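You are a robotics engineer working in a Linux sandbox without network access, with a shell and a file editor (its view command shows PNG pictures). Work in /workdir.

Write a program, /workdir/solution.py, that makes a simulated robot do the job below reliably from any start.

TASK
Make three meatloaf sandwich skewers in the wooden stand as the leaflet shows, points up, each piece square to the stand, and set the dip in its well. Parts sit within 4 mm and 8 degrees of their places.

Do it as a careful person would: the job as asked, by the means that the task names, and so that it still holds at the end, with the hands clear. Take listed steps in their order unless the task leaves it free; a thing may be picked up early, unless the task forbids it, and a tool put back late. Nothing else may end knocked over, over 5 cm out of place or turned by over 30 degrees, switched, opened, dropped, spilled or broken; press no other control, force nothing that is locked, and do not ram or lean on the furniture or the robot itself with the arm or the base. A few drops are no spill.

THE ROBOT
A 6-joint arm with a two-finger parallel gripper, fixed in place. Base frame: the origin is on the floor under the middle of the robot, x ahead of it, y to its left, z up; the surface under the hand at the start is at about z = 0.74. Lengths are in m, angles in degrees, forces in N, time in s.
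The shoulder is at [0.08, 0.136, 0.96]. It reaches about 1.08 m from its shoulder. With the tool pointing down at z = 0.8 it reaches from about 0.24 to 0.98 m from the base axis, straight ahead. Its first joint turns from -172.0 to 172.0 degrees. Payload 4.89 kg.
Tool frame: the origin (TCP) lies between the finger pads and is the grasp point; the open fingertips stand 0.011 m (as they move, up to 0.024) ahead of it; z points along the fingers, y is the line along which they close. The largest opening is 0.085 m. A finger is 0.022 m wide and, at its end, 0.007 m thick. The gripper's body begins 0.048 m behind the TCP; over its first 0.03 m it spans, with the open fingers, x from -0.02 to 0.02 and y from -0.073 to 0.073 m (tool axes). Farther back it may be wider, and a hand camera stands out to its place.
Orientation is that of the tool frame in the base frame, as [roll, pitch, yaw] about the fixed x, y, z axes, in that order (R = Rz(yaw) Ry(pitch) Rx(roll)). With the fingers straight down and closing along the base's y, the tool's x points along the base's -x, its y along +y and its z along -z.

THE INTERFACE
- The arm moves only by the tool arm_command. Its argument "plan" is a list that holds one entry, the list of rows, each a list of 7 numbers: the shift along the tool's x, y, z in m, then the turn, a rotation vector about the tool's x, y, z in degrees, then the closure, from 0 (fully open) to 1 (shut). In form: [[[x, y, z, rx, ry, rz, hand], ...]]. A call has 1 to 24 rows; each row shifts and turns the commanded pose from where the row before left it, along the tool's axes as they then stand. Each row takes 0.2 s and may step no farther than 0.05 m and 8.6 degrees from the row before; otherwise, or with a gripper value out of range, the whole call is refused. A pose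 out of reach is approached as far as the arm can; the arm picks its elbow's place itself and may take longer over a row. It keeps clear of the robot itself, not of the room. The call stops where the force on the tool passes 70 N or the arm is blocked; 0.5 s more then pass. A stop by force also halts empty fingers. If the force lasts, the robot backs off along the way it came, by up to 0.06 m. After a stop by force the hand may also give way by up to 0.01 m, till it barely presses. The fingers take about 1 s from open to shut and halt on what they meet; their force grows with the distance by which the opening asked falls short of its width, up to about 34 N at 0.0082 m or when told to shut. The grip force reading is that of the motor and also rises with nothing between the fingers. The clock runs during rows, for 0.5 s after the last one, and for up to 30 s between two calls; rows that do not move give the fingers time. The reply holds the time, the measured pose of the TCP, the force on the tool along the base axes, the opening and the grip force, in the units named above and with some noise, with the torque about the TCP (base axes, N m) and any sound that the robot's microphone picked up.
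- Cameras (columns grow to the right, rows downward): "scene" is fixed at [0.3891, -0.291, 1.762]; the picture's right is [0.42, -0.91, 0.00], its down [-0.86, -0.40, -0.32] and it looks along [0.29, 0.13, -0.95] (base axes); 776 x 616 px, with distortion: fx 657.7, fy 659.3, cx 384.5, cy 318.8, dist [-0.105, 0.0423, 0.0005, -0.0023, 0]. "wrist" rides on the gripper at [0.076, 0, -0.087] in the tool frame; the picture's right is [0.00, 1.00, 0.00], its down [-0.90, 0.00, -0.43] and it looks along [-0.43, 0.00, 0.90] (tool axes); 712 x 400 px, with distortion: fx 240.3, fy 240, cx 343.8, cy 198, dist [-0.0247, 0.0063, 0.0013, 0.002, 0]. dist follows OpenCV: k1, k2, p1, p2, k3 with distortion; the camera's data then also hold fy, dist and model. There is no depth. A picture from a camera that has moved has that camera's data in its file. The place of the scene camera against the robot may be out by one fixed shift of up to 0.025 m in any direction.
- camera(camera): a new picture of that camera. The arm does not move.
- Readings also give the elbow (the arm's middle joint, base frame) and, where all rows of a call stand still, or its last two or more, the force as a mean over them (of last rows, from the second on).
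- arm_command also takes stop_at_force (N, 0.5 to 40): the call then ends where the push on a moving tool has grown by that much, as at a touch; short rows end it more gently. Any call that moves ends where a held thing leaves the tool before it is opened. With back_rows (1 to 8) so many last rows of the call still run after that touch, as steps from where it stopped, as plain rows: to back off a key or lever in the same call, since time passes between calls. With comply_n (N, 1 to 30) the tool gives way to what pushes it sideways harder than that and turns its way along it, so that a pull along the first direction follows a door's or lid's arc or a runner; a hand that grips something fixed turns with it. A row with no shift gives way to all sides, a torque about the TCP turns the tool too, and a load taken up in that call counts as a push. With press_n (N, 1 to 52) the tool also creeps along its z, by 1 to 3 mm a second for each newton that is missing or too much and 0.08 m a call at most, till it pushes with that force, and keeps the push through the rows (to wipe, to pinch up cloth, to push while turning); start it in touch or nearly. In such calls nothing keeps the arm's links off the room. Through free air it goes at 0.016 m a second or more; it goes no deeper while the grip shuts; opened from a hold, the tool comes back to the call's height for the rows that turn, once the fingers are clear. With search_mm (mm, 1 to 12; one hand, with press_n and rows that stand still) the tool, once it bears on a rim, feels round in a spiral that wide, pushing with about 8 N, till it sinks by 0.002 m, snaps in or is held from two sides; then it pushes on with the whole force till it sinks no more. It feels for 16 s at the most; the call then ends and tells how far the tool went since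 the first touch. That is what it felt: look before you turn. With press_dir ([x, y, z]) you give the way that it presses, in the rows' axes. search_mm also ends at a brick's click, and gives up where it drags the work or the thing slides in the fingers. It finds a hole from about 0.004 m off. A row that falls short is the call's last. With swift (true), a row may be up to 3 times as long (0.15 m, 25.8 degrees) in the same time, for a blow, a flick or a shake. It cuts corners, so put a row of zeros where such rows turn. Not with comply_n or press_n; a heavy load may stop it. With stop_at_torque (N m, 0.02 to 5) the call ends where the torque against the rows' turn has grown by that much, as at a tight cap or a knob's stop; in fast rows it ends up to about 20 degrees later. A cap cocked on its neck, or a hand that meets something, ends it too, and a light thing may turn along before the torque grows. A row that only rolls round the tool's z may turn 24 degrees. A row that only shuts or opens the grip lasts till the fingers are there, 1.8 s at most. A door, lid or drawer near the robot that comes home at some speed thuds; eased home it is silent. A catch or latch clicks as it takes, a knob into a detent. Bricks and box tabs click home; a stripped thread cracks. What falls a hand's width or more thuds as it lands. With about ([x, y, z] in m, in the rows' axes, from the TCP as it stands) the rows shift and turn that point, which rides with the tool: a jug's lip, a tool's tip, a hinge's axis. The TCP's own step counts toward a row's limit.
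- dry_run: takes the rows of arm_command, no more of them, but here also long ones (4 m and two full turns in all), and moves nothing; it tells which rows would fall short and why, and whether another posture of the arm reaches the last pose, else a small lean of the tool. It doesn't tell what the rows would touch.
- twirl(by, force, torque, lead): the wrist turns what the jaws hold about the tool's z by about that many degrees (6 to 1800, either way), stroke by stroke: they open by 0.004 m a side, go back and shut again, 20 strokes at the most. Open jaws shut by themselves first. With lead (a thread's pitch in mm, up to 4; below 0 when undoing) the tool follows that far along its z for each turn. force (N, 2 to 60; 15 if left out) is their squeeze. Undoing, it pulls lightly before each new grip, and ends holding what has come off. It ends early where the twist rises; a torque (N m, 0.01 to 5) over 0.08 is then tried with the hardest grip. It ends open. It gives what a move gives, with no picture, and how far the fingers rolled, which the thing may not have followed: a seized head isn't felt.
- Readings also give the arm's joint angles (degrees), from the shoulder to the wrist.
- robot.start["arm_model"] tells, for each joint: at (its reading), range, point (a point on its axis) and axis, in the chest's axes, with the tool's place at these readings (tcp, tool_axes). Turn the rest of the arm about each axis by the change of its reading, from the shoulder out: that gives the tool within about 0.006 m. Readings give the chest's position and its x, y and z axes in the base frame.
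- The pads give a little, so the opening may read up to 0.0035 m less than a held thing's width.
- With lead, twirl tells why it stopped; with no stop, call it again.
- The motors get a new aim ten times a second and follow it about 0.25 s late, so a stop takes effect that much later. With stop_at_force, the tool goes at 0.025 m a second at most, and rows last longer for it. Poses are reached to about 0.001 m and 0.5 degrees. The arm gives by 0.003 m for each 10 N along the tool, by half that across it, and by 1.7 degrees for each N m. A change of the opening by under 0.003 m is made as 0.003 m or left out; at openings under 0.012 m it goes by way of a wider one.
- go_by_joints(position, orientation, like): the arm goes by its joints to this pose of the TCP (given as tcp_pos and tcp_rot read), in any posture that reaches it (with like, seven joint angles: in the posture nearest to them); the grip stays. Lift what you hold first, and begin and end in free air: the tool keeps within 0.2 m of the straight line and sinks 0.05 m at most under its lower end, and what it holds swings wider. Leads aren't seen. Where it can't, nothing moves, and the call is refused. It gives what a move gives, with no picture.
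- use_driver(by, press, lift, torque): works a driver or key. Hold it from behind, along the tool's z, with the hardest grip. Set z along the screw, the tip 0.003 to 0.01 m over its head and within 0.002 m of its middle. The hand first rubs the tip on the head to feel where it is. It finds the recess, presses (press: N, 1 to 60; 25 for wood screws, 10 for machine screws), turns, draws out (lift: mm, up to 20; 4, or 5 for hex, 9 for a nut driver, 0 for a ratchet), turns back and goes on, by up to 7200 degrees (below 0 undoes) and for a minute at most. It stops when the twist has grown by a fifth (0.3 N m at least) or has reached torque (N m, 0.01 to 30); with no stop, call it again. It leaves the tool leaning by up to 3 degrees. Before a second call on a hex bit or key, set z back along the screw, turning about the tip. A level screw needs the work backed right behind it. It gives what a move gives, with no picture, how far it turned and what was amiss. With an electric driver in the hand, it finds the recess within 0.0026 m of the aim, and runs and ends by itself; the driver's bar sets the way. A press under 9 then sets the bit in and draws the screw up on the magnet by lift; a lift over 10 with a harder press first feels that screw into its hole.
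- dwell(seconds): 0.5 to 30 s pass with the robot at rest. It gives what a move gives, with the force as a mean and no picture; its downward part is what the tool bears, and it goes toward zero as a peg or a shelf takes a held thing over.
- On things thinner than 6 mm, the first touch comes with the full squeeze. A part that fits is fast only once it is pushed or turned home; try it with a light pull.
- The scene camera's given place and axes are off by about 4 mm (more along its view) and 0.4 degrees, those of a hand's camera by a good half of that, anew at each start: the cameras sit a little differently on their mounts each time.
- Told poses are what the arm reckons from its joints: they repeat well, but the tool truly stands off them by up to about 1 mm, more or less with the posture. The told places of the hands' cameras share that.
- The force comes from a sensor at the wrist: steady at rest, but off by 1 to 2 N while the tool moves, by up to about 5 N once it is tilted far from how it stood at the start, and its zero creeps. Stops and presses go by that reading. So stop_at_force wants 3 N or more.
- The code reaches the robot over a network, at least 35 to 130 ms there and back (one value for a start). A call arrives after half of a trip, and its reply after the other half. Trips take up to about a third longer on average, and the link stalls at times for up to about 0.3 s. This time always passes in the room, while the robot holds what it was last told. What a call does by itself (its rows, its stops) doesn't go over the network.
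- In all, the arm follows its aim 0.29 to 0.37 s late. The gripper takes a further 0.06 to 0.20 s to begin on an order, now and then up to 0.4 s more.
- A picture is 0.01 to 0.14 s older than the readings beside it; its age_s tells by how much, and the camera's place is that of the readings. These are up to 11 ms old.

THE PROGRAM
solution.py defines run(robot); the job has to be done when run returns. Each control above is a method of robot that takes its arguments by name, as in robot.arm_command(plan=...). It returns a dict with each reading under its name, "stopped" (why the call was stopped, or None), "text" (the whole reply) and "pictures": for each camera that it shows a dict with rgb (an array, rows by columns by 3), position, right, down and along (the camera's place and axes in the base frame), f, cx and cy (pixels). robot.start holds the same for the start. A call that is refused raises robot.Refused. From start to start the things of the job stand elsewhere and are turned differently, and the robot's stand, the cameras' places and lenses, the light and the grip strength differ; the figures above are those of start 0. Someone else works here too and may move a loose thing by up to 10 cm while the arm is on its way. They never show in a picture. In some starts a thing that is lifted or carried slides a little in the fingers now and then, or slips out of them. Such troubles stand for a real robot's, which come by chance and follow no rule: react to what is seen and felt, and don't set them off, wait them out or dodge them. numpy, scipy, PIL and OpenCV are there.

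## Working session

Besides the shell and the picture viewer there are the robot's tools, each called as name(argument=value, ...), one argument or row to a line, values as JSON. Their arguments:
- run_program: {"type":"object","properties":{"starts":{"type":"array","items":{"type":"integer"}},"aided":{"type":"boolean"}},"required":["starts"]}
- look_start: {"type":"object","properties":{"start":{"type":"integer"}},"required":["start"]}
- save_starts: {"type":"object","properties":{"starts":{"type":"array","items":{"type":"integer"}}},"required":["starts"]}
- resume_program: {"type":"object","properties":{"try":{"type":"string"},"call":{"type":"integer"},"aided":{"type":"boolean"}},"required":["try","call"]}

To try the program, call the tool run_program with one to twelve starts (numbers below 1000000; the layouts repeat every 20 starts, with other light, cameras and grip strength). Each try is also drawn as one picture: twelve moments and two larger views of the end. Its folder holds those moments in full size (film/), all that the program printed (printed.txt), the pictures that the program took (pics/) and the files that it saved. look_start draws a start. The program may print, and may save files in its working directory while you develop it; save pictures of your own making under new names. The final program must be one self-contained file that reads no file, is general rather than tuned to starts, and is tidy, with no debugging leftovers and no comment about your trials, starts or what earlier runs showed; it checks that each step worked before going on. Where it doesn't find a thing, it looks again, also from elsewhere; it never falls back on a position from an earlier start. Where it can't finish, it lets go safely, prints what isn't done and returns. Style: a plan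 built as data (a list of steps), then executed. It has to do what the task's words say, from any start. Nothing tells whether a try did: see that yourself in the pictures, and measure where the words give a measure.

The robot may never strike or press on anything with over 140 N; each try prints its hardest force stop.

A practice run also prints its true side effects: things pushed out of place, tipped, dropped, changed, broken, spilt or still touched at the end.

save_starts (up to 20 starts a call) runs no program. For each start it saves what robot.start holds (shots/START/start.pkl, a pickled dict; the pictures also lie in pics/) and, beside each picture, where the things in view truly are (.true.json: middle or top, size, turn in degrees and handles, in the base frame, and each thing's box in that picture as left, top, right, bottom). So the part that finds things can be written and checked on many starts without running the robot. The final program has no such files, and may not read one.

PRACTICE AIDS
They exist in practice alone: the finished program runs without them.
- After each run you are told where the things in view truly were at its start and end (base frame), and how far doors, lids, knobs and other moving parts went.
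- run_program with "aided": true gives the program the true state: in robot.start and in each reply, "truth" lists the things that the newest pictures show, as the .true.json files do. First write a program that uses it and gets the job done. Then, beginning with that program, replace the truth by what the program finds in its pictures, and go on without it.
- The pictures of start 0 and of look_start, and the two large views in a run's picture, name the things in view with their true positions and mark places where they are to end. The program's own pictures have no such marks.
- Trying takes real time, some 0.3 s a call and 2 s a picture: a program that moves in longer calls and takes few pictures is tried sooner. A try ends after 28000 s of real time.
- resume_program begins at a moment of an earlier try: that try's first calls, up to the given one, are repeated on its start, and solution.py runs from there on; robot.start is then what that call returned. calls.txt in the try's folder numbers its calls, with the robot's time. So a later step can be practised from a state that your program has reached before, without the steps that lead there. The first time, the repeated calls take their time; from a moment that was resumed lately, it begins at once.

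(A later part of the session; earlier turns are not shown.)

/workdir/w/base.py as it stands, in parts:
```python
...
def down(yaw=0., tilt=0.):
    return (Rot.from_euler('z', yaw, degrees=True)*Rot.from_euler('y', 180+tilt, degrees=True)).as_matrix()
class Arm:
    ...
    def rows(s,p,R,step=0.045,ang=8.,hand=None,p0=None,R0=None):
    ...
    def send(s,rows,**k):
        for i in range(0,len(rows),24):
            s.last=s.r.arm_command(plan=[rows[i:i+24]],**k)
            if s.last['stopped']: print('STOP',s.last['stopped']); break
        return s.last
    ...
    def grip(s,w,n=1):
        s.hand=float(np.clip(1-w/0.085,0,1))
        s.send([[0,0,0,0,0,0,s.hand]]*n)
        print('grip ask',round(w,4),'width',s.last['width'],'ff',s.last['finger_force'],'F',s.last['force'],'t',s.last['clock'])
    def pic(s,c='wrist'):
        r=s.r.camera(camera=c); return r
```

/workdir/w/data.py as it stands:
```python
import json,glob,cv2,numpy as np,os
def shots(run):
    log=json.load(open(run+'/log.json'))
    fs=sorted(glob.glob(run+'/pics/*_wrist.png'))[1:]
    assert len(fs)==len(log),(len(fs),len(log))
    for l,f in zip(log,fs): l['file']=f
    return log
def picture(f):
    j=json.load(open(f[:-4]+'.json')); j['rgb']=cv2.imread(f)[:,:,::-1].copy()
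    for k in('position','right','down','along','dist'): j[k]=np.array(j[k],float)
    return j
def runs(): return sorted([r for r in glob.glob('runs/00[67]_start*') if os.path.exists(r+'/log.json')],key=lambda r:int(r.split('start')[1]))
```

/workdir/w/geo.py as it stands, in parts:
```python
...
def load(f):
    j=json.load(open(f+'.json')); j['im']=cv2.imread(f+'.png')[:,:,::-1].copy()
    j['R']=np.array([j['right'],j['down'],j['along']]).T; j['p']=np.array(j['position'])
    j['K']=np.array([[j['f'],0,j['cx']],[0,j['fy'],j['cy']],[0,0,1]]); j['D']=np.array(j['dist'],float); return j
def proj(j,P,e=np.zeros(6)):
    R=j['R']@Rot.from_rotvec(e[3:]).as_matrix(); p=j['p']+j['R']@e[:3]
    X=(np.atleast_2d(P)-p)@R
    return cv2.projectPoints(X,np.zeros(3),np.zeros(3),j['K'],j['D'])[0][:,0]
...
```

View /workdir/w/a.png

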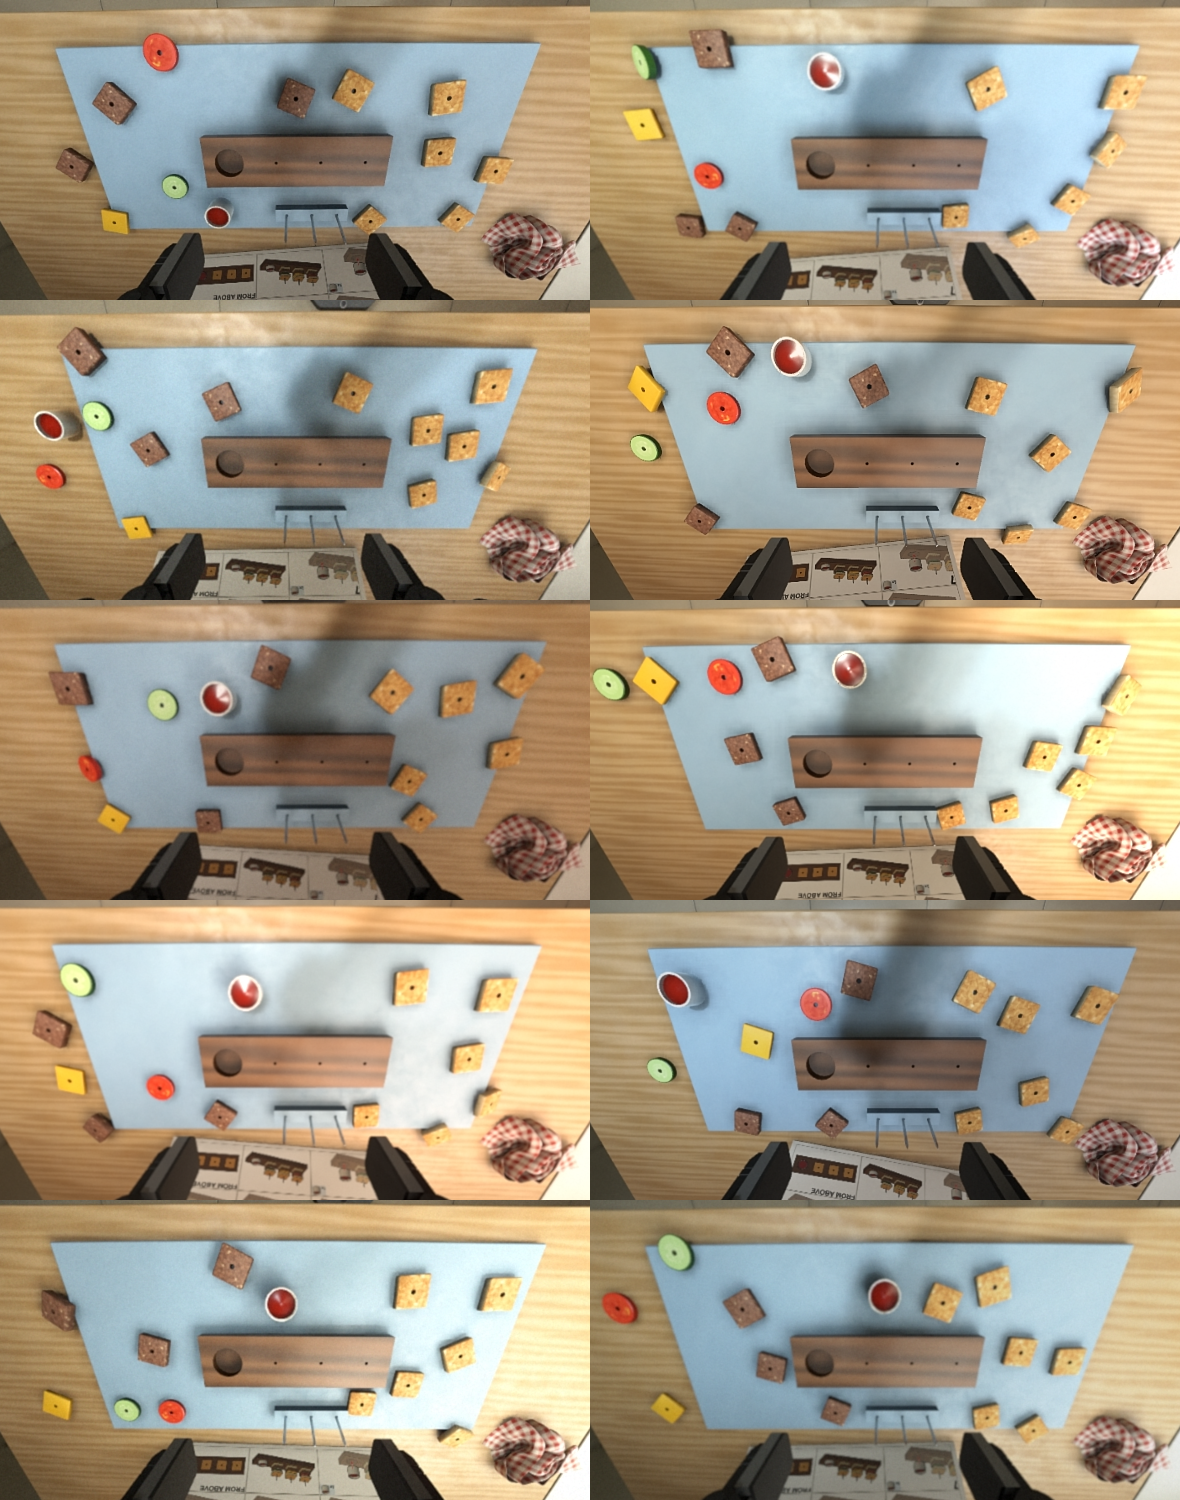

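```bash
cd /workdir; python3 - <<'E'
import sys; sys.path.insert(0,'w')
from data import *
from geo import load,proj
ims=[]
for r in runs():
    L=[l for l in shots(r) if l['label']=='piece']
    for a,b in zip(L[::2],L[1::2]):
        t=a['extra']
        if t['tilt']>0 or ('toast' not in t['name'] and 'meat' not in t['name'] and r[-1] in '157'):
            row=[]
            for l in(a,b):
                j=load(l['file'][:-4]); u,v=proj(j,np.array(t['centre']))[0].astype(int)
                c=cv2.resize(j['im'][v-48:v+48,u-48:u+48,::-1],None,fx=1.9,fy=1.9,interpolation=cv2.INTER_CUBIC); row.append(c)
            c=np.hstack(row); cv2.putText(c,f"{r[-2:]} {t['tilt']}",(4,14),0,0.5,(0,0,0),1); ims.append(c)
while len(ims)%4: ims.append(ims[0]*0)
cv2.imwrite('w/a.png',np.vstack([np.hstack(ims[i:i+4]) for i in range(0,len(ims),4)]))
E
```

```text
(no output)
```

View /workdir/w/a.png

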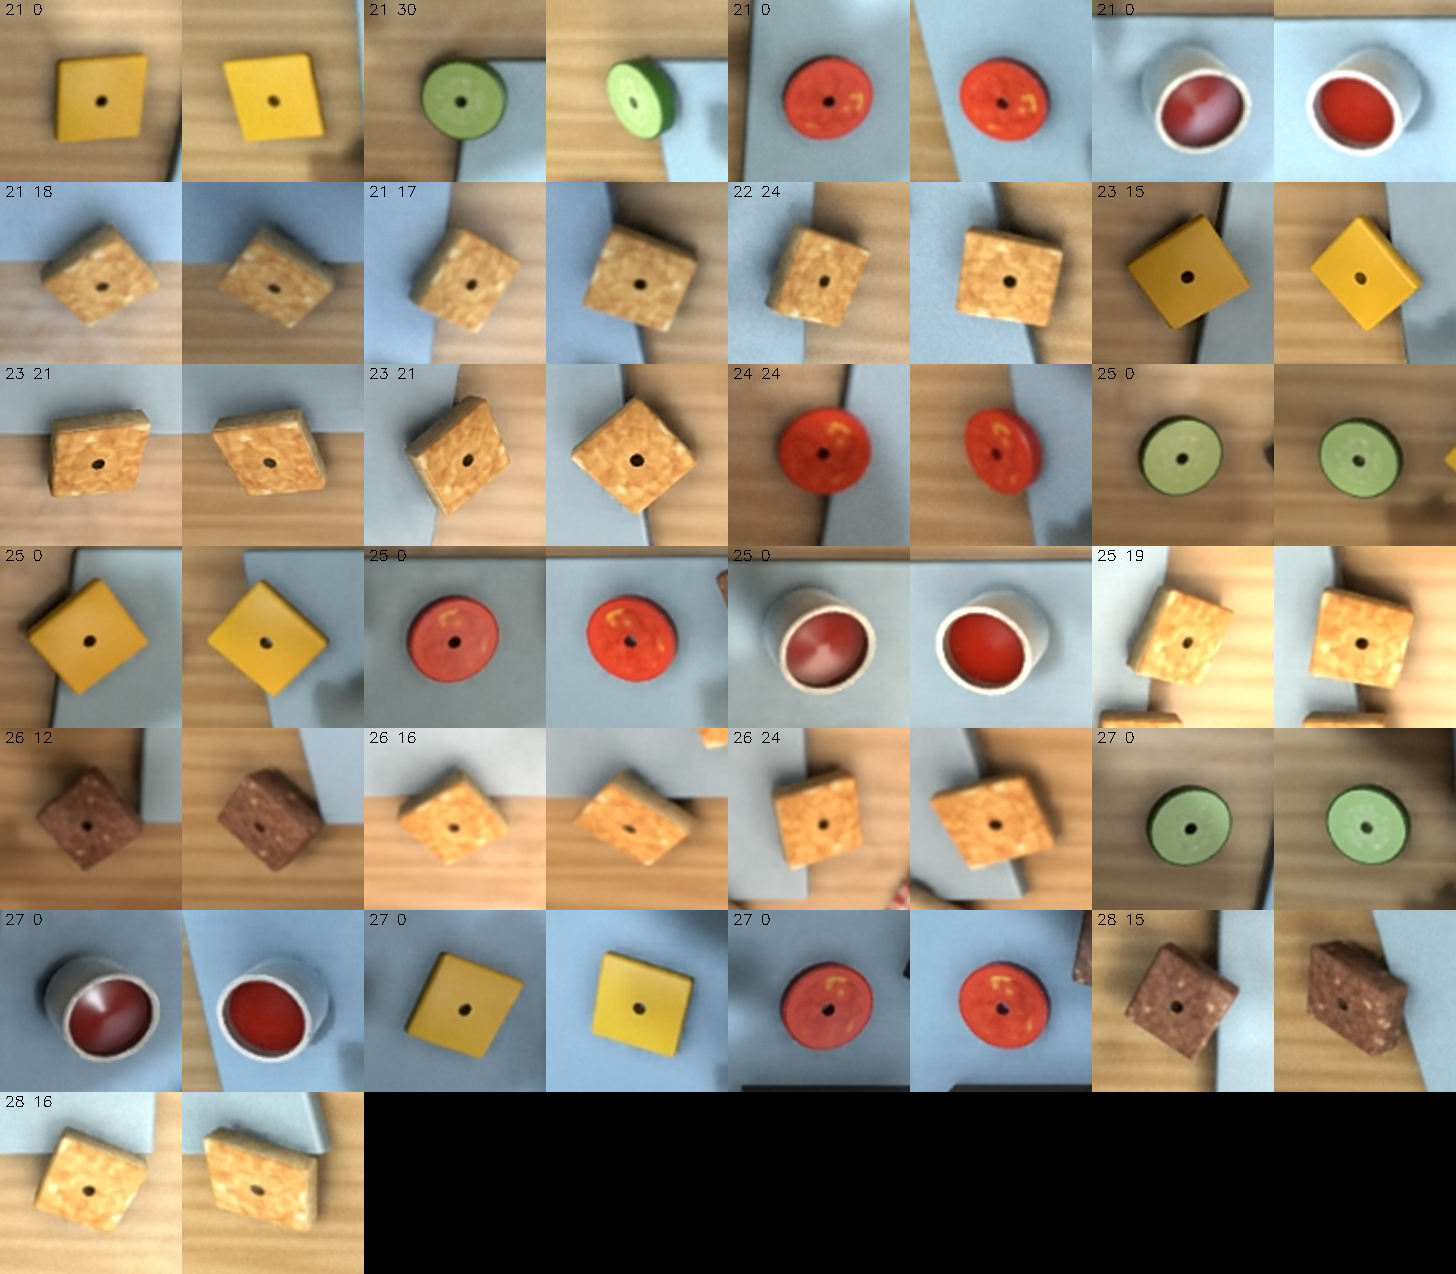

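```bash
cd /workdir; cat w/base.py > solution.py; cat >> solution.py <<'E'
import json
def run(robot):
    a=Arm(robot)
    st={'p':a.p,'R':a.R}
    def go(p,R=None,step=.048,n=1):
        R=st['R'] if R is None else R; p=np.array(p,float)
        a.send(a.rows(p,R,step,p0=st['p'],R0=st['R'])+[[0,0,0,0,0,0,a.hand]]*n); st['p'],st['R']=p,R
        print(a.last['tcp_pos'],a.last['tcp_rot'],a.last['joint angles'])
    go([.67,-.214,.83],down()); a.pic()
    go([.73,-.214,.83],down()); a.pic()
    go([.73,-.241,.85],down(0,-30)); a.pic()
    go([.6,-.2,1.1],down())
    R=down(0,-90)
    go([.62,-.2,1.35],R); a.pic('scene')
    a.grip(.052,3); a.pic('scene')
    go([.62,-.2,1.35],R@Rot.from_euler('z',90,degrees=True).as_matrix()); a.pic('scene')
E
```

```text
(no output)
```

run_program(
  starts=[0],
)

```text
start 0: the program ran to its end; ended at 17 s after 13 calls; force stops 0; side effects: none; picture: runs/007_start0/film.png
truly, at the start (base frame, m): dip pot middle [0.753, -0.241, 0.771], turned 58.0 degrees; toast square middle [0.554, -0.021, 0.759], turned 154.0 degrees; toast square middle [0.564, 0.123, 0.759], turned 98.0 degrees; steel skewer middle [0.76, -0.032, 0.804], turned -90.0 degrees; meatloaf square middle [0.567, -0.383, 0.76], turned 43.0 degrees; tomato slice middle [0.501, -0.298, 0.757], turned -113.0 degrees; toast square middle [0.778, 0.036, 0.759], turned -39.0 degrees; toast square middle [0.68, 0.237, 0.759], turned -94.0 degrees; steel skewer middle [0.76, -0.077, 0.804], turned -90.0 degrees; meatloaf square middle [0.564, -0.106, 0.76], turned 68.0 degrees; cheese square middle [0.778, -0.449, 0.757], turned -13.0 degrees; toast square middle [0.648, 0.132, 0.759], turned 4.0 degrees; toast square middle [0.775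, 0.201, 0.759], turned -30.0 degrees; steel skewer middle [0.76, -0.122, 0.804], turned -90.0 degrees; meatloaf square middle [0.668, -0.494, 0.748], turned 48.0 degrees; cucumber slice middle [0.707, -0.318, 0.757], turned -122.0 degrees
truly, at the end (base frame, m): dip pot middle [0.753, -0.241, 0.771], turned 58.0 degrees; toast square middle [0.564, 0.123, 0.759], turned 98.0 degrees; meatloaf square middle [0.567, -0.383, 0.76], turned 43.0 degrees; tomato slice middle [0.501, -0.298, 0.757], turned -113.0 degrees; toast square middle [0.778, 0.036, 0.759], turned -39.0 degrees; toast square middle [0.68, 0.237, 0.759], turned -94.0 degrees; cheese square middle [0.778, -0.449, 0.757], turned -13.0 degrees; toast square middle [0.648, 0.132, 0.759], turned 4.0 degrees; toast square middle [0.775, 0.201, 0.759], turned -30.0 degrees; meatloaf square middle [0.668, -0.494, 0.748], turned 48.0 degrees; cucumber slice middle [0.707, -0.318, 0.757], turned -122.0 degrees
[0.6698, -0.2147, 0.8297] [180.0, -0.1, -180.0] [-31.4, 32.5, 0.0, 96.5, 129.0, 90.0, -31.4]
[0.7299, -0.2142, 0.8301] [180.0, -0.1, -180.0] [-28.7, 38.7, 0.0, 85.3, 124.0, 90.0, -28.7]
[0.7301, -0.2413, 0.8496] [180.0, 29.8, 179.9] [-36.6, 33.8, 0.0, 105.1, 163.7, 72.8, -32.6]
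[0.5997, -0.2005, 1.1001] [180.0, 0.1, -180.0] [-33.9, 9.4, 0.0, 86.1, 95.6, 90.0, -33.9]
[0.6202, -0.2006, 1.3502] [-143.6, 89.7, -143.6] [-53.1, -2.4, 0.0, 112.3, 199.5, 36.9, -0.5]
grip ask 0.052 width 0.0525 ff 0.2 F [0.7, 0.8, -0.7] t 13.1
[0.62, -0.2005, 1.35] [90.1, -0.3, 89.9] [-53.1, -2.4, 0.0, 112.4, 199.9, 37.0, 90.2]
```

```bash
cd /workdir; ls runs/007_start0/pics/*.png | xargs -n1 basename | tr '\n' ' '; python3 - <<'E'
import sys; sys.path.insert(0,'w')
from geo import *
import glob
fs=sorted(glob.glob('runs/007_start0/pics/*scene.png'))[1:]
ims=[]
for f in fs:
    j=load(f[:-4])
    xs=np.arange(0.40,0.67,0.0005); ys=np.arange(-0.08,-0.32,-0.0005)
    P=np.stack(np.broadcast_arrays(xs[::-1,None],ys[None],1.35),-1)
    uv=proj(j,P.reshape(-1,3)).reshape(*P.shape[:2],2).astype(np.float32)
    im=cv2.remap(j['im'],uv[...,0],uv[...,1],cv2.INTER_CUBIC)[:,:,::-1].copy()
    im=(255*(im/255.)**0.6).astype(np.uint8)
    for k in range(0,540,20): cv2.line(im,(0,k),(8,k),(0,255,0),1); cv2.line(im,(k,0),(k,8),(0,255,0),1)
    ims.append(im)
cv2.imwrite('w/a.png',np.hstack(ims))
E
```

```text
000_scene.png 000_wrist.png 002_wrist.png 004_wrist.png 007_wrist.png 011_scene.png 013_scene.png 015_scene.png 
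```

View /workdir/w/a.png

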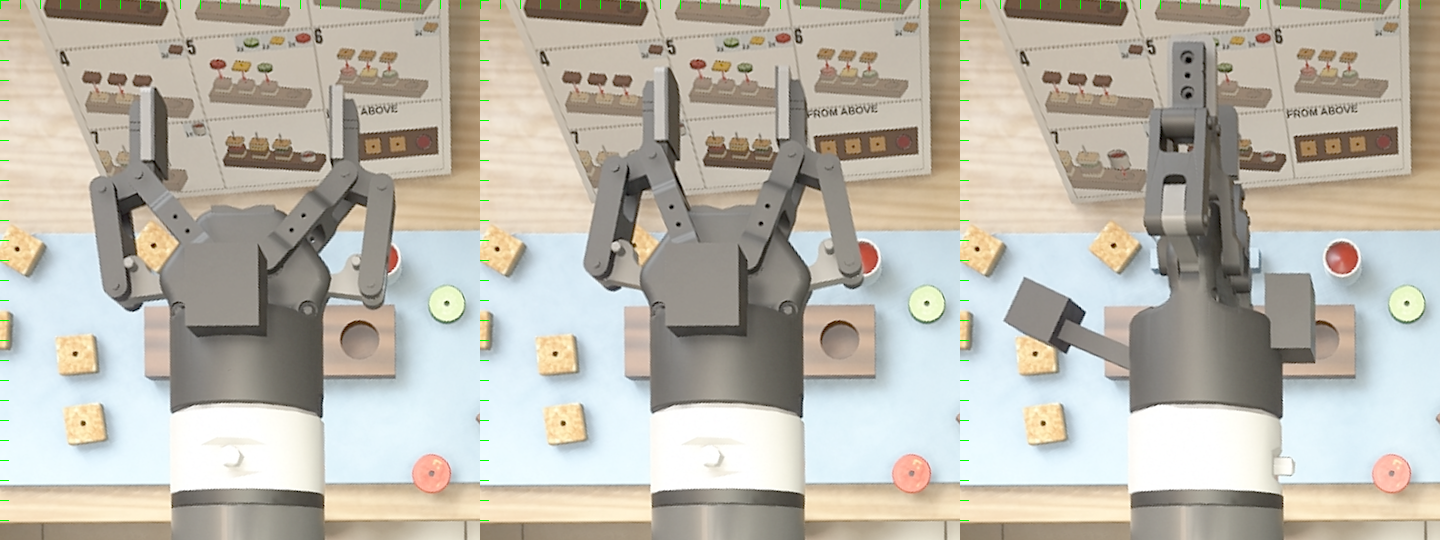

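```bash
cd /workdir; mkdir -p src; cat > src/a_head.py <<'E'
"""Make three meatloaf sandwich skewers in the wooden stand and set the dip in its well.

The job is the list PLAN near the end of the file; run() works through it.  Every place
comes from the hand camera, whose mounting is first calibrated on the holes of the stand.
Lengths are in metres, forces in newtons and angles in degrees.
"""
from dataclasses import dataclass, field

import cv2
import numpy as np
from scipy import ndimage, optimize
from scipy.spatial.transform import Rotation


# --------------------------------------------------------------------------- the parts

@dataclass(frozen=True)
class Kind:
    """A sort of loose part: its measures, the hue of its top and how many there are."""
    name: str
    width: float
    height: float
    is_round: bool
    hue: tuple          # log(red / green), log(blue / green)
    count: int


TOAST = Kind("toast", 0.046, 0.014, False, (0.33, -0.62), 6)
MEATLOAF = Kind("meatloaf", 0.045, 0.016, False, (0.42, -0.20), 3)
CHEESE = Kind("cheese", 0.047, 0.010, False, (0.20, -1.30), 1)
TOMATO = Kind("tomato", 0.046, 0.010, True, (1.25, -0.35), 1)
CUCUMBER = Kind("cucumber", 0.044, 0.010, True, (-0.12, -0.45), 1)
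DIP = Kind("dip", 0.045, 0.038, True, (1.30, -0.20), 1)
FOODS = (TOAST, MEATLOAF, CHEESE, TOMATO, CUCUMBER)

TABLE_Z = 0.74                      # first guess only; heights are measured from the stand
BOARD_THICKNESS = 0.012
FOOD_HOLE = 0.007
DIP_RIM = 0.0207                    # radius of the middle of the pot's rim
SKEWER_LENGTH = 0.105
SKEWER_RADIUS = 0.0021
SKEWER_POINT = 0.008
SKEWER_LEAN = 0.045                 # largest slope that the play of a hole allows
STAND_SIZE = np.array([0.084, 0.300, 0.024])
STAND_HOLE = 0.005
STAND_HOLE_DEPTH = 0.020
STAND_HOLES = (0.112, 0.040, -0.032)    # along the stand from its middle, as on the leaflet
STAND_WELL = -0.108
WELL_RADIUS = 0.023
WELL_DEPTH = 0.020
RACK_SIZE = np.array([0.024, 0.126, 0.020])
RACK_PITCH = 0.045

UP = np.array([0.0, 0.0, 1.0])


class Trouble(Exception):
    """A step could not be done."""


# --------------------------------------------------------------------------- geometry

def turn(axis, degrees):
    return Rotation.from_euler(axis, degrees, degrees=True).as_matrix()


def tipped(lean):
    """The rotation by a horizontal rotation vector, in radians."""
    return Rotation.from_rotvec([lean[0], lean[1], 0.0]).as_matrix()


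def pointing_down(yaw, pitch=0.0):
    """Tool axes with the fingers down; at yaw 0 the camera is on the robot's side."""
    return turn("z", yaw) @ turn("y", 180.0 + pitch)


def wrap(degrees, period=360.0):
    return (degrees + period / 2) % period - period / 2


def unit(vector):
    return vector / np.linalg.norm(vector, axis=-1, keepdims=True)


def at_height(point, z):
    return np.array([point[0], point[1], z])


def flat_distance(a, b):
    return float(np.hypot(a[0] - b[0], a[1] - b[1]))


def circle(radius, count=24):
    angles = np.arange(count) * 2 * np.pi / count
    return radius * np.column_stack([np.cos(angles), np.sin(angles), np.zeros(count)])


def plane_grid(middle, half, step):
    """Points of a level rectangle; rows run along x and columns along y."""
    xs, ys = (np.arange(-round(h / step), round(h / step) + 1) * step for h in half)
    return np.stack(np.broadcast_arrays(xs[:, None], ys[None, :], 0.0), -1) + middle


@dataclass
class Block:
    """A box or an upright cylinder, placed by the middle of its top face."""
    top: np.ndarray
    axes: np.ndarray
    size: np.ndarray
    is_round: bool = False
    kind: Kind = None

    @classmethod
    def of(cls, kind, top, axes=None):
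        size = np.array([kind.width, kind.width, kind.height])
        return cls(np.array(top, float), np.eye(3) if axes is None else axes, size, kind.is_round, kind)

    @property
    def middle(self):
        return self.top - self.axes[:, 2] * self.size[2] / 2

    @property
    def yaw(self):
        return float(np.degrees(np.arctan2(self.axes[1, 0], self.axes[0, 0])))

    @property
    def tilt(self):
        return float(np.degrees(np.arccos(np.clip(self.axes[2, 2], -1, 1))))

    def point(self, x=0.0, y=0.0, z=0.0):
        return self.top + self.axes @ [x, y, z]

    def local(self, points):
        return (points - self.top) @ self.axes

    def beside(self, points):
        """Signed distance of points from the block's outline, in the plane of its top."""
        local = self.local(points)[..., :2]
        if self.is_round:
            return np.linalg.norm(local, axis=-1) - self.size[0] / 2
        out = np.abs(local) - self.size[:2] / 2
        return np.linalg.norm(np.maximum(out, 0), axis=-1) + np.minimum(out.max(-1), 0)

    def distance(self, points):
        """Signed distance of points from the block."""
        side = self.beside(points)
        over = np.abs(self.local(points)[..., 2] + self.size[2] / 2) - self.size[2] / 2
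        return np.hypot(np.maximum(side, 0), np.maximum(over, 0)) + np.minimum(np.maximum(side, over), 0)


E
cat > src/b_view.py <<'E'
# --------------------------------------------------------------------------- pictures

class View:
    """A picture of the hand camera with its geometry and a correction of its mounting."""

    def __init__(self, picture, mount=np.zeros(6), hand=()):
        self.rgb = np.asarray(picture["rgb"], np.float32)
        told = np.column_stack([picture[name] for name in ("right", "down", "along")])
        self.told_axes = Rotation.from_matrix(told).as_matrix()
        self.told_position = np.array(picture["position"], float)
        self.focal = np.array([picture["f"], picture.get("fy", picture["f"])])
        self.principal = np.array([picture["cx"], picture["cy"]])
        self.dist = np.array(picture.get("dist", np.zeros(5)), float)
        self.remount(mount)
        self.clear = np.ones(self.rgb.shape[:2], np.float32)
        for corners in hand:
            self.cover(corners)

    def remount(self, mount):
        self.position = self.told_position + self.told_axes @ mount[:3]
        self.axes = self.told_axes @ Rotation.from_rotvec(mount[3:]).as_matrix()

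    def cover(self, corners):
        """Mark what a convex body hides."""
        hull = cv2.convexHull(np.round(self.pixels(corners)).astype(np.int32))
        cv2.fillConvexPoly(self.clear, hull, 0.0)
        cv2.polylines(self.clear, [hull], True, 0.0, 7)

    def pixels(self, points):
        local = (points - self.position) @ self.axes
        x, y = (np.clip(local[..., i] / np.maximum(local[..., 2], 1e-3), -2.5, 2.5) for i in (0, 1))
        k1, k2, p1, p2, k3 = self.dist
        r2 = x * x + y * y
        radial = 1 + r2 * (k1 + r2 * (k2 + r2 * k3))
        bent = np.stack([x * radial + 2 * p1 * x * y + p2 * (r2 + 2 * x * x),
                         y * radial + p1 * (r2 + 2 * y * y) + 2 * p2 * x * y], -1)
        return bent * self.focal + self.principal

    def ray(self, pixel):
        matrix = np.array([[self.focal[0], 0, self.principal[0]], [0, self.focal[1], self.principal[1]], [0, 0, 1]])
        ideal = cv2.undistortPoints(np.array([[pixel]], float), matrix, self.dist)[0, 0]
        return unit(self.axes @ [*ideal, 1.0])

    def slide(self, point, anchor, normal=UP):
        """Where the line of sight through a point meets the plane through an anchor."""
        sight = point - self.position
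        return self.position + sight * ((anchor - self.position) @ normal) / (sight @ normal)

    def _sample(self, image, points, border):
        pixels = self.pixels(points).astype(np.float32)
        table = pixels.reshape(len(pixels), -1, 2)
        values = cv2.remap(image, table, None, cv2.INTER_LINEAR, borderMode=border)
        return values.reshape(pixels.shape[:-1] + image.shape[2:])

    def colours(self, points):
        return self._sample(self.rgb, points, cv2.BORDER_REPLICATE)

    def sees(self, points):
        return self._sample(self.clear, points, cv2.BORDER_CONSTANT) > 0.99


def hue_of(colours):
    logs = np.log(colours + 4.0)
    return np.stack([logs[..., 0] - logs[..., 1], logs[..., 2] - logs[..., 1]], -1)


def blueness(colours):
    """From 0 on wood and food to 1 on the board."""
    ratio = (colours[..., 2] + 4.0) / (colours[..., 0] + 4.0)
    return np.clip((ratio - 0.75) / 0.2, 0, 1)


def peaks(score, floor, reach):
    """Indices of the local maxima above a floor, the highest first."""
    found = np.argwhere((score == ndimage.maximum_filter(score, reach)) & (score > floor))
    return [tuple(index) for index in sorted(found, key=lambda index: -score[tuple(index)])]


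def ring_extreme(image, radius, pick, count=12):
    """For each cell, the least or greatest value on a ring of cells round it."""
    shifts = np.round(circle(radius, count)[:, :2]).astype(int)
    return pick([np.roll(image, shift, (0, 1)) for shift in shifts], axis=0)


def find_dots(view, grid, diameter, floor=0.22):
    """Dark dots of about the given diameter on a level grid of points."""
    step = grid[1, 0, 0] - grid[0, 0, 0]
    light = np.log(view.colours(grid).max(-1) + 8.0)
    light = ndimage.gaussian_filter(light, 0.2 * diameter / step)
    depth = ring_extreme(light, 1.2 * diameter / step, np.min) - light
    depth *= ndimage.minimum_filter(view.sees(grid), round(3 * diameter / step), mode="constant")
    return [grid[index] for index in peaks(depth, floor, round(2 * diameter / step))]


def centre_dot(view, point, diameter, axes=np.eye(3)):
    """The exact middle of the dark dot near a point, in the plane of the axes; None if there is none."""
    patch = plane_grid(np.zeros(3), (1.3 * diameter,) * 2, diameter / 20) @ axes.T
    radius = np.linalg.norm(patch, axis=-1) / diameter
    for _ in range(3):
        light = view.colours(point + patch).max(-1)
        ground = np.median(light[(radius > 1.0) & (radius < 1.3)])
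        dark = np.percentile(light[radius < 0.9], 5)
        if dark > 0.8 * ground:
            return None
        level = (ground - light) / (ground - dark)
        labels, _ = ndimage.label((level > 0.3) & (radius < 1.0))
        sizes = np.bincount(labels.ravel())[1:]
        weight = np.clip((level - 0.3) / 0.3, 0, 1) * (labels == 1 + sizes.argmax())
        point = point + (patch * weight[..., None]).sum((0, 1)) / weight.sum()
    share = weight.sum() / (radius < 0.5).sum()
    return point if 0.4 < share < 2.6 and view.sees(point + circle(0.7 * diameter, 8) @ axes.T).all() else None


def triangulate(sightings):
    """The point nearest to lines of sight, given as (view, point), and its largest miss."""
    across = [np.eye(3) - np.outer(*[unit(point - view.position)] * 2) for view, point in sightings]
    origins = [view.position for view, _ in sightings]
    point = np.linalg.solve(sum(across), sum(a @ o for a, o in zip(across, origins)))
    return point, max(np.linalg.norm(a @ (point - o)) for a, o in zip(across, origins))


E
cat > src/c_stand.py <<'E'
# --------------------------------------------------------------------------- the fixed things

def find_stand(view):
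    """The stand as a brown rectangle on the blue board, roughly; None if it is not in view."""
    step = 0.004
    top_z = TABLE_Z + BOARD_THICKNESS + STAND_SIZE[2]
    grid = plane_grid(at_height(view.position, top_z), (0.6, 0.6), step)
    seen = view.sees(grid)
    blue = np.where(seen, blueness(view.colours(grid)), 0.5).astype(np.float32)
    patch = plane_grid(np.zeros(3), (0.19, 0.19), step)
    best, stand = 0.6, None
    for yaw in range(-90, 90, 2):
        block = Block(np.zeros(3), turn("z", yaw), STAND_SIZE)
        beside = block.beside(patch)
        inside, band = beside < -0.004, (beside > 0.006) & (beside < 0.022)
        score = cv2.filter2D(blue, -1, (band / band.sum() - inside / inside.sum()).astype(np.float32))
        index = np.unravel_index(score.argmax(), score.shape)
        if score[index] > best:
            best, stand = score[index], Block(grid[index], block.axes, STAND_SIZE)
    return stand


def stand_holes(stand):
    return np.array([stand.point(y=y) for y in STAND_HOLES])


def stand_from_holes(holes):
    along = unit(at_height(holes[0] - holes[-1], 0.0))
    axes = np.column_stack([np.cross(along, UP), along, UP])
    return Block(holes.mean(0) - along * np.mean(STAND_HOLES), axes, STAND_SIZE)


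def orient_stand(view, rough):
    """The stand placed by its three holes, which also tell the end with the well; None if not seen."""
    dots = find_dots(view, plane_grid(rough.top, (0.17, 0.17), 0.001), STAND_HOLE, floor=0.12)
    best, stand = 0.002, None
    for flip in (0, 180):
        guess = stand_holes(Block(rough.top, rough.axes @ turn("z", flip), STAND_SIZE))
        near = [[dot for dot in dots if flat_distance(dot, hole) < 0.014] for hole in guess]
        for holes in (np.array([a, b, c]) for a in near[0] for b in near[1] for c in near[2]):
            miss = np.linalg.norm(holes[0] + holes[2] - 2 * holes[1]) / 2
            if miss < best:
                best, stand = miss, stand_from_holes(holes)
    return stand


def calibrate(views, stand):
    """Fit the camera's mounting and the stand's place to the holes as seen in several views."""
    marks = list(stand_holes(stand))
    sizes = [STAND_HOLE] * 3
    board_z = stand.top[2] - STAND_SIZE[2]
    for thing in spot_foods(views[0], plane_grid(at_height(stand.top, board_z + 0.012), (0.2, 0.25), 0.001)):
        if stand.beside(thing.top) > 0.02:
            marks.append(views[0].slide(thing.top, UP * (board_z + thing.kind.height)))
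            sizes.append(FOOD_HOLE)
    seen = []
    for view in views:
        for index, (mark, size) in enumerate(zip(marks, sizes)):
            dots = find_dots(view, plane_grid(mark, (0.022, 0.022), 0.001), size)
            dot = centre_dot(view, dots[0], size) if dots else None
            if dot is not None and unit(view.position - dot)[2] > 0.5:
                seen.append((view, index, view.pixels(dot)))
    if min(sum(index == hole for _, index, _ in seen) for hole in range(3)) < 3:
        return None

    def unpack(x):
        placed = Block(x[6:9], turn("z", np.degrees(x[9])), STAND_SIZE)
        return x[:6], placed, np.vstack([stand_holes(placed), x[10:].reshape(-1, 3)])

    def misses(x):
        mount, _, points = unpack(x)
        for view in views:
            view.remount(mount)
        in_pictures = [view.pixels(points[index]) - pixel for view, index, pixel in seen]
        return np.concatenate(in_pictures + [mount[:3] / 0.02, mount[3:] / 0.03, x[10:] - start[10:]])

    start = np.concatenate([np.zeros(6), stand.top, [np.radians(stand.yaw)], *marks[3:]])
    fit = optimize.least_squares(misses, start, x_scale=0.001, loss="cauchy", f_scale=0.5)
    if np.median(np.abs(misses(fit.x)[:2 * len(seen)])) > 0.6:
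        return None
    return unpack(fit.x)[:2]


E
cat > src/d_things.py <<'E'
# --------------------------------------------------------------------------- the loose things

def spot_foods(view, grid):
    """Pierced pieces on a level grid: a dark dot in an evenly coloured disc."""
    disc = np.stack([circle(radius, 16) for radius in (0.008, 0.011, 0.014)], 1)
    found = []
    for dot in find_dots(view, grid, FOOD_HOLE):
        hues = hue_of(view.colours(dot + disc))
        hue = np.median(hues, (0, 1))
        uneven = np.percentile(np.linalg.norm(hues.mean(1) - hue, axis=-1), 85)
        kind = min(FOODS, key=lambda kind: np.linalg.norm(hue - kind.hue))
        b = Block.of(kind, dot); b.hue = hue; b.uneven = uneven; b.light=np.median(view.colours(dot + disc).max(-1))
        found.append(b)
    return found


E
cat > w/build.sh <<'E'
cat /workdir/src/[a-z]_*.py > /workdir/w/sol.py
E
sh w/build.sh; cat > w/t_cal.py <<'E'
import sys,time,pickle; sys.path.insert(0,'w')
from data import *
from sol import *
np.set_printoptions(precision=2,suppress=True,linewidth=170)
out={}
for r in runs():
    L=shots(r); t=time.time()
    def V(l,m=np.zeros(6)):
        v=View(picture(l['file']),m); v.clear[228:]=0; return v
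    s=find_stand(V(L[0]))
    C=[V(l) for l in L if l['label']=='calib']
    s2=orient_stand(C[0],s)
    m,s3=calibrate(C,s2)
    sk=sorted([t['centre'] for t in L[0]['truth'] if 'skewer' in t['name']],key=lambda c:c[1])[1]
    ref=np.round((np.array(sk)+[0,.077,0])/.05)*.05+[-.09,-.1,0]; ref[0]=sk[0]-.1; ref[1]-=.005; ref[2]=.776
    print(r[-2:],(s.top-ref)*1e3,round(s.yaw),(s2.top-ref)*1e3,(s3.top-ref)*1e3,round(s3.yaw,2),'mount',m[:3]*1e3,np.degrees(m[3:]),round(time.time()-t,1))
    out[r]=(m,s3.top,s3.axes)
pickle.dump(out,open('w/cal.pkl','wb'))
E
python3 w/t_cal.py
```

```text
20 [-4.1 -3.7  0. ] 0 [-1.48 -1.7   0.  ] [-0.15 -1.59 -1.12] 0.09 mount [-1.   -0.28 -2.93] [-0.43  0.22  0.42] 1.9
21 [4. 1. 0.] 0 [2.61 2.33 0.  ] [ 0.89  1.08 -0.95] -0.21 mount [-0.3  -2.08  4.47] [ 0.02 -0.32  0.24] 1.3
22 [2.6 2.  0. ] 0 [0.6 0.  0. ] [ 0.19  0.36 -0.92] 0.08 mount [ 0.91  0.78 -7.9 ] [ 0.14 -0.01 -0.08] 1.9
23 [-9.7 -1.3  0. ] 0 [-0.7   0.37  0.  ] [-0.02 -0.18 -0.8 ] -0.09 mount [-1.64 -1.57  2.05] [-0.41  0.24  0.01] 1.4
24 [-3.9 -0.8  0. ] -2 [-2.9  1.2  0. ] [ 0.01  0.65 -0.39] -0.05 mount [-0.06  2.    1.39] [-0.18 -0.13  0.16] 1.3
25 [-6.3 -6.1  0. ] 0 [-0.3 -3.1  0. ] [ 0.05 -0.01 -0.34] -0.02 mount [ 1.85 -0.98 -0.33] [-0.28  0.27  0.14] 1.1
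26 [-7.5 -1.8  0. ] 0 [-0.5 -1.8  0. ] [ 0.1   0.44 -0.47] -0.01 mount [ 0.05 -0.3  -0.03] [-0.16  0.45  0.03] 0.9
27 [-6.1 -0.7  0. ] 0 [1.9  1.63 0.  ] [-0.54  0.76 -0.81] 0.04 mount [-0.71 -2.27  1.62] [ 0.09 -0.01 -0.1 ] 1.7
28 [-9.  -6.9  0. ] 0 [-0.94 -0.57  0.  ] [-0.17  0.08 -0.66] -0.02 mount [ 0.38 -0.43  4.73] [-0.09  0.22 -0.22] 1.2
29 [-4.3  1.2  0. ] 0 [-2.35 -0.13  0.  ] [-0.19 -0.35 -1.55] 0.12 mount [-1.28  1.14  0.6 ] [-0.15  0.22  0.1 ] 1.2
```

```bash
cd /workdir; cat > w/t_feat.py <<'E'
import sys,time,pickle; sys.path.insert(0,'w')
from data import *
from sol import *
cal=pickle.load(open('w/cal.pkl','rb'))
rows=[]; missed=[]
for r in runs():
    L=shots(r); m,top,axes=cal[r]; stand=Block(top,axes,STAND_SIZE)
    T={tuple(t['centre']):t for l in L for t in l['truth'] if 'skewer' not in t['name'] and 'napkin' not in t['name']}.values()
    for l in L:
        if l['label'] not in('survey','piece'): continue
        v=View(picture(l['file']),m); v.clear[228:]=0
        h=v.position[2]-.762
        g=plane_grid(at_height(v.position+[h*.22,0,0],.762),(h*.5,h*.8),0.001)
        F=spot_foods(v,g)
        hit=set()
        for f in F:
            name='none'
            for t in T:
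                tp=np.array(t['centre'])+[0,0,t['size'][2]/2]
                if flat_distance(v.slide(f.top,tp),tp)<0.007: name=t['name']; hit.add(tuple(t['centre']))
            if stand.beside(v.slide(f.top,stand.top))<0: name='stand'
            rows.append((name,*f.hue,f.uneven,f.light,l['label'],l['file'],v.pixels(f.top)))
        for t in T:
            c=np.array(t['centre'])
            if tuple(t['centre']) not in hit and 'dip' not in t['name'] and abs(c[0]-g[:,:,0].mean())<h*.5-.025 and abs(c[1]-v.position[1])<h*.8-.025 and v.sees(c+circle(.02)).all(): missed.append((r[-2:],l['label'],t['name'],t['tilt'],round(c[1]-v.position[1],2)))
pickle.dump(rows,open('w/feat.pkl','wb'))
print(missed)
im=np.full((800,1000,3),255,np.uint8)
col={'none':(0,0,0),'stand':(200,200,200),'toast square':(0,140,255),'meatloaf square':(150,0,150),'cheese square':(0,210,210),'tomato slice':(0,0,255),'cucumber slice':(0,180,0),'dip pot':(255,0,0)}
for n in col:
    A=np.array([r[1:5] for r in rows if r[0]==n])
    if len(A): print(n,len(A),'min',A.min(0).round(2),'med',np.median(A,0).round(2),'max',A.max(0).round(2))
    for a in A: cv2.circle(im,(int(300+a[0]*400),int(200-a[1]*300)),2,col[n],-1)
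cv2.line(im,(300,0),(300,800),(0,0,0)); cv2.line(im,(0,200),(1000,200),(0,0,0))
cv2.imwrite('w/a.png',im)
E
python3 w/t_feat.py
```

```text
[('21', 'survey', 'blue board', 0, np.float64(-0.26)), ('21', 'survey', 'blue board', 0, np.float64(0.02)), ('21', 'piece', 'blue board', 0, np.float64(-0.05)), ('23', 'survey', 'blue board', 0, np.float64(-0.26)), ('23', 'survey', 'blue board', 0, np.float64(0.02)), ('23', 'piece', 'blue board', 0, np.float64(-0.06)), ('24', 'survey', 'blue board', 0, np.float64(-0.26)), ('24', 'survey', 'blue board', 0, np.float64(0.02)), ('24', 'piece', 'blue board', 0, np.float64(-0.1))]
none 505 min [-2.100e-01 -6.300e-01  1.000e-02  5.133e+01] med [ 2.0000e-02 -4.0000e-02  3.3000e-01  1.4078e+02] max [3.9000e-01 1.5000e-01 1.2600e+00 2.5473e+02]
stand 165 min [ 1.20e-01 -4.10e-01  2.00e-02  4.97e+01] med [ 2.6000e-01 -2.4000e-01  5.0000e-02  1.1822e+02] max [ 3.8000e-01 -7.0000e-02  5.0000e-01  2.1677e+02]
toast square 383 min [ 2.0000e-02 -6.8000e-01  2.0000e-02  1.0745e+02] med [ 2.6000e-01 -5.4000e-01  4.0000e-02  2.2038e+02] max [ 4.5000e-01 -4.2000e-01  1.1000e-01  2.5488e+02]
meatloaf square 183 min [ 2.000e-01 -3.800e-01  2.000e-02  5.158e+01] med [ 3.0000e-01 -2.2000e-01  4.0000e-02  1.3308e+02] max [ 4.400e-01 -1.200e-01  1.100e-01  1.893e+02]
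cheese square 47 min [ 1.3000e-01 -1.5200e+00  5.0000e-02  1.2175e+02] med [ 2.5000e-01 -1.1600e+00  1.2000e-01  2.1275e+02] max [  0.38  -0.64   0.28 255.  ]
tomato slice 71 min [ 1.9000e-01 -5.9000e-01  7.0000e-02  1.1168e+02] med [ 1.0100e+00 -4.1000e-01  1.2000e-01  2.1783e+02] max [ 1.2200e+00 -8.0000e-02  6.1000e-01  2.5477e+02]
cucumber slice 65 min [-0.19 -0.54  0.   89.52] med [-1.100e-01 -3.800e-01  2.000e-02  1.961e+02] max [3.00e-02 0.00e+00 1.40e-01 2.55e+02]
```

View /workdir/w/a.png

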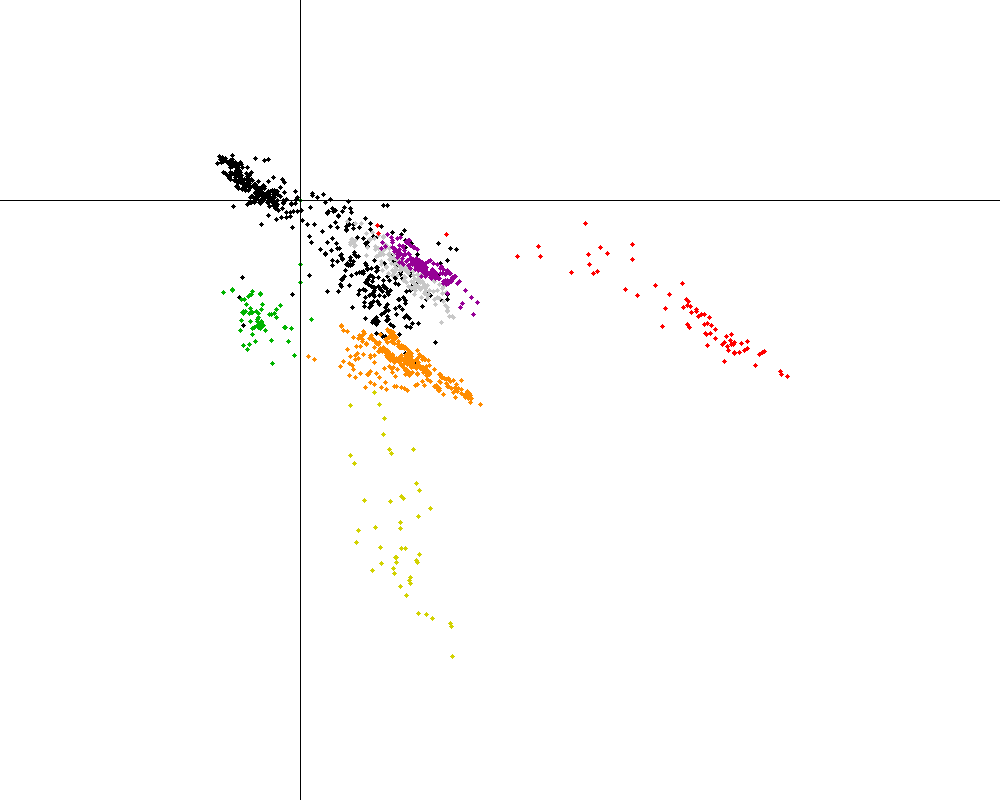

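```bash
cd /workdir; python3 - <<'E'
import sys,pickle; sys.path.insert(0,'w')
from data import *
from sol import *
print({t['name']:t for l in shots('runs/006_start21') for t in l['truth'] if t['name'] in('blue board','red napkin')})
m=np.array([.00019,.00077,.00266,*np.radians([-.06,.13,.18])])
def ortho(f,c,half=.035):
    v=View(picture(f),m); g=plane_grid(np.array(c),(half,half),0.00015)
    im=v.colours(g)[::-1,::-1,::-1].astype(np.uint8).copy(); n=im.shape[0]//2
    return im,n
d='runs/007_start0/pics/'
ims=[]
for f,c,rs in[('002',[.6603,-.2135,.776],[.023]),('004',[.6603,-.2135,.776],[.023]),('004',[.6603,-.2135,.756],[.023]),('004',[.753,-.241,.79],[.0225,.019]),('007',[.753,-.241,.79],[.0225,.019]),('007',[.753,-.241,.752],[.0225])]:
    im,n=ortho(d+f+'_wrist.png',c)
    for r in rs:
        for a in range(0,360,15): cv2.circle(im,(int(n+r/.00015*np.cos(np.radians(a))),int(n+r/.00015*np.sin(np.radians(a)))),1,(0,255,0),-1)
    ims.append(im)
cv2.imwrite('w/a.png',np.vstack([np.hstack(ims[:3]),np.hstack(ims[3:])]))
E
```

```text
{'blue board': {'name': 'blue board', 'centre': [0.645, -0.105, 0.756], 'size': [0.7, 0.31, 0.032], 'yaw': -90.0, 'tilt': 0, 'foot_top_z': [0.74, 0.772]}, 'red napkin': {'name': 'red napkin', 'centre': [0.856, 0.386, 0.761], 'corners': [[0.776, 0.322, 0.747], [0.841, 0.285, 0.743], [0.906, 0.48, 0.756], [0.85, 0.477, 0.754]], 'top_z': 0.8, 'own_corners': [[0.815, 0.406, 0.741], [0.841, 0.285, 0.743], [0.831, 0.445, 0.77], [0.866, 0.473, 0.74]], 'lies_open': 0.2}}
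```

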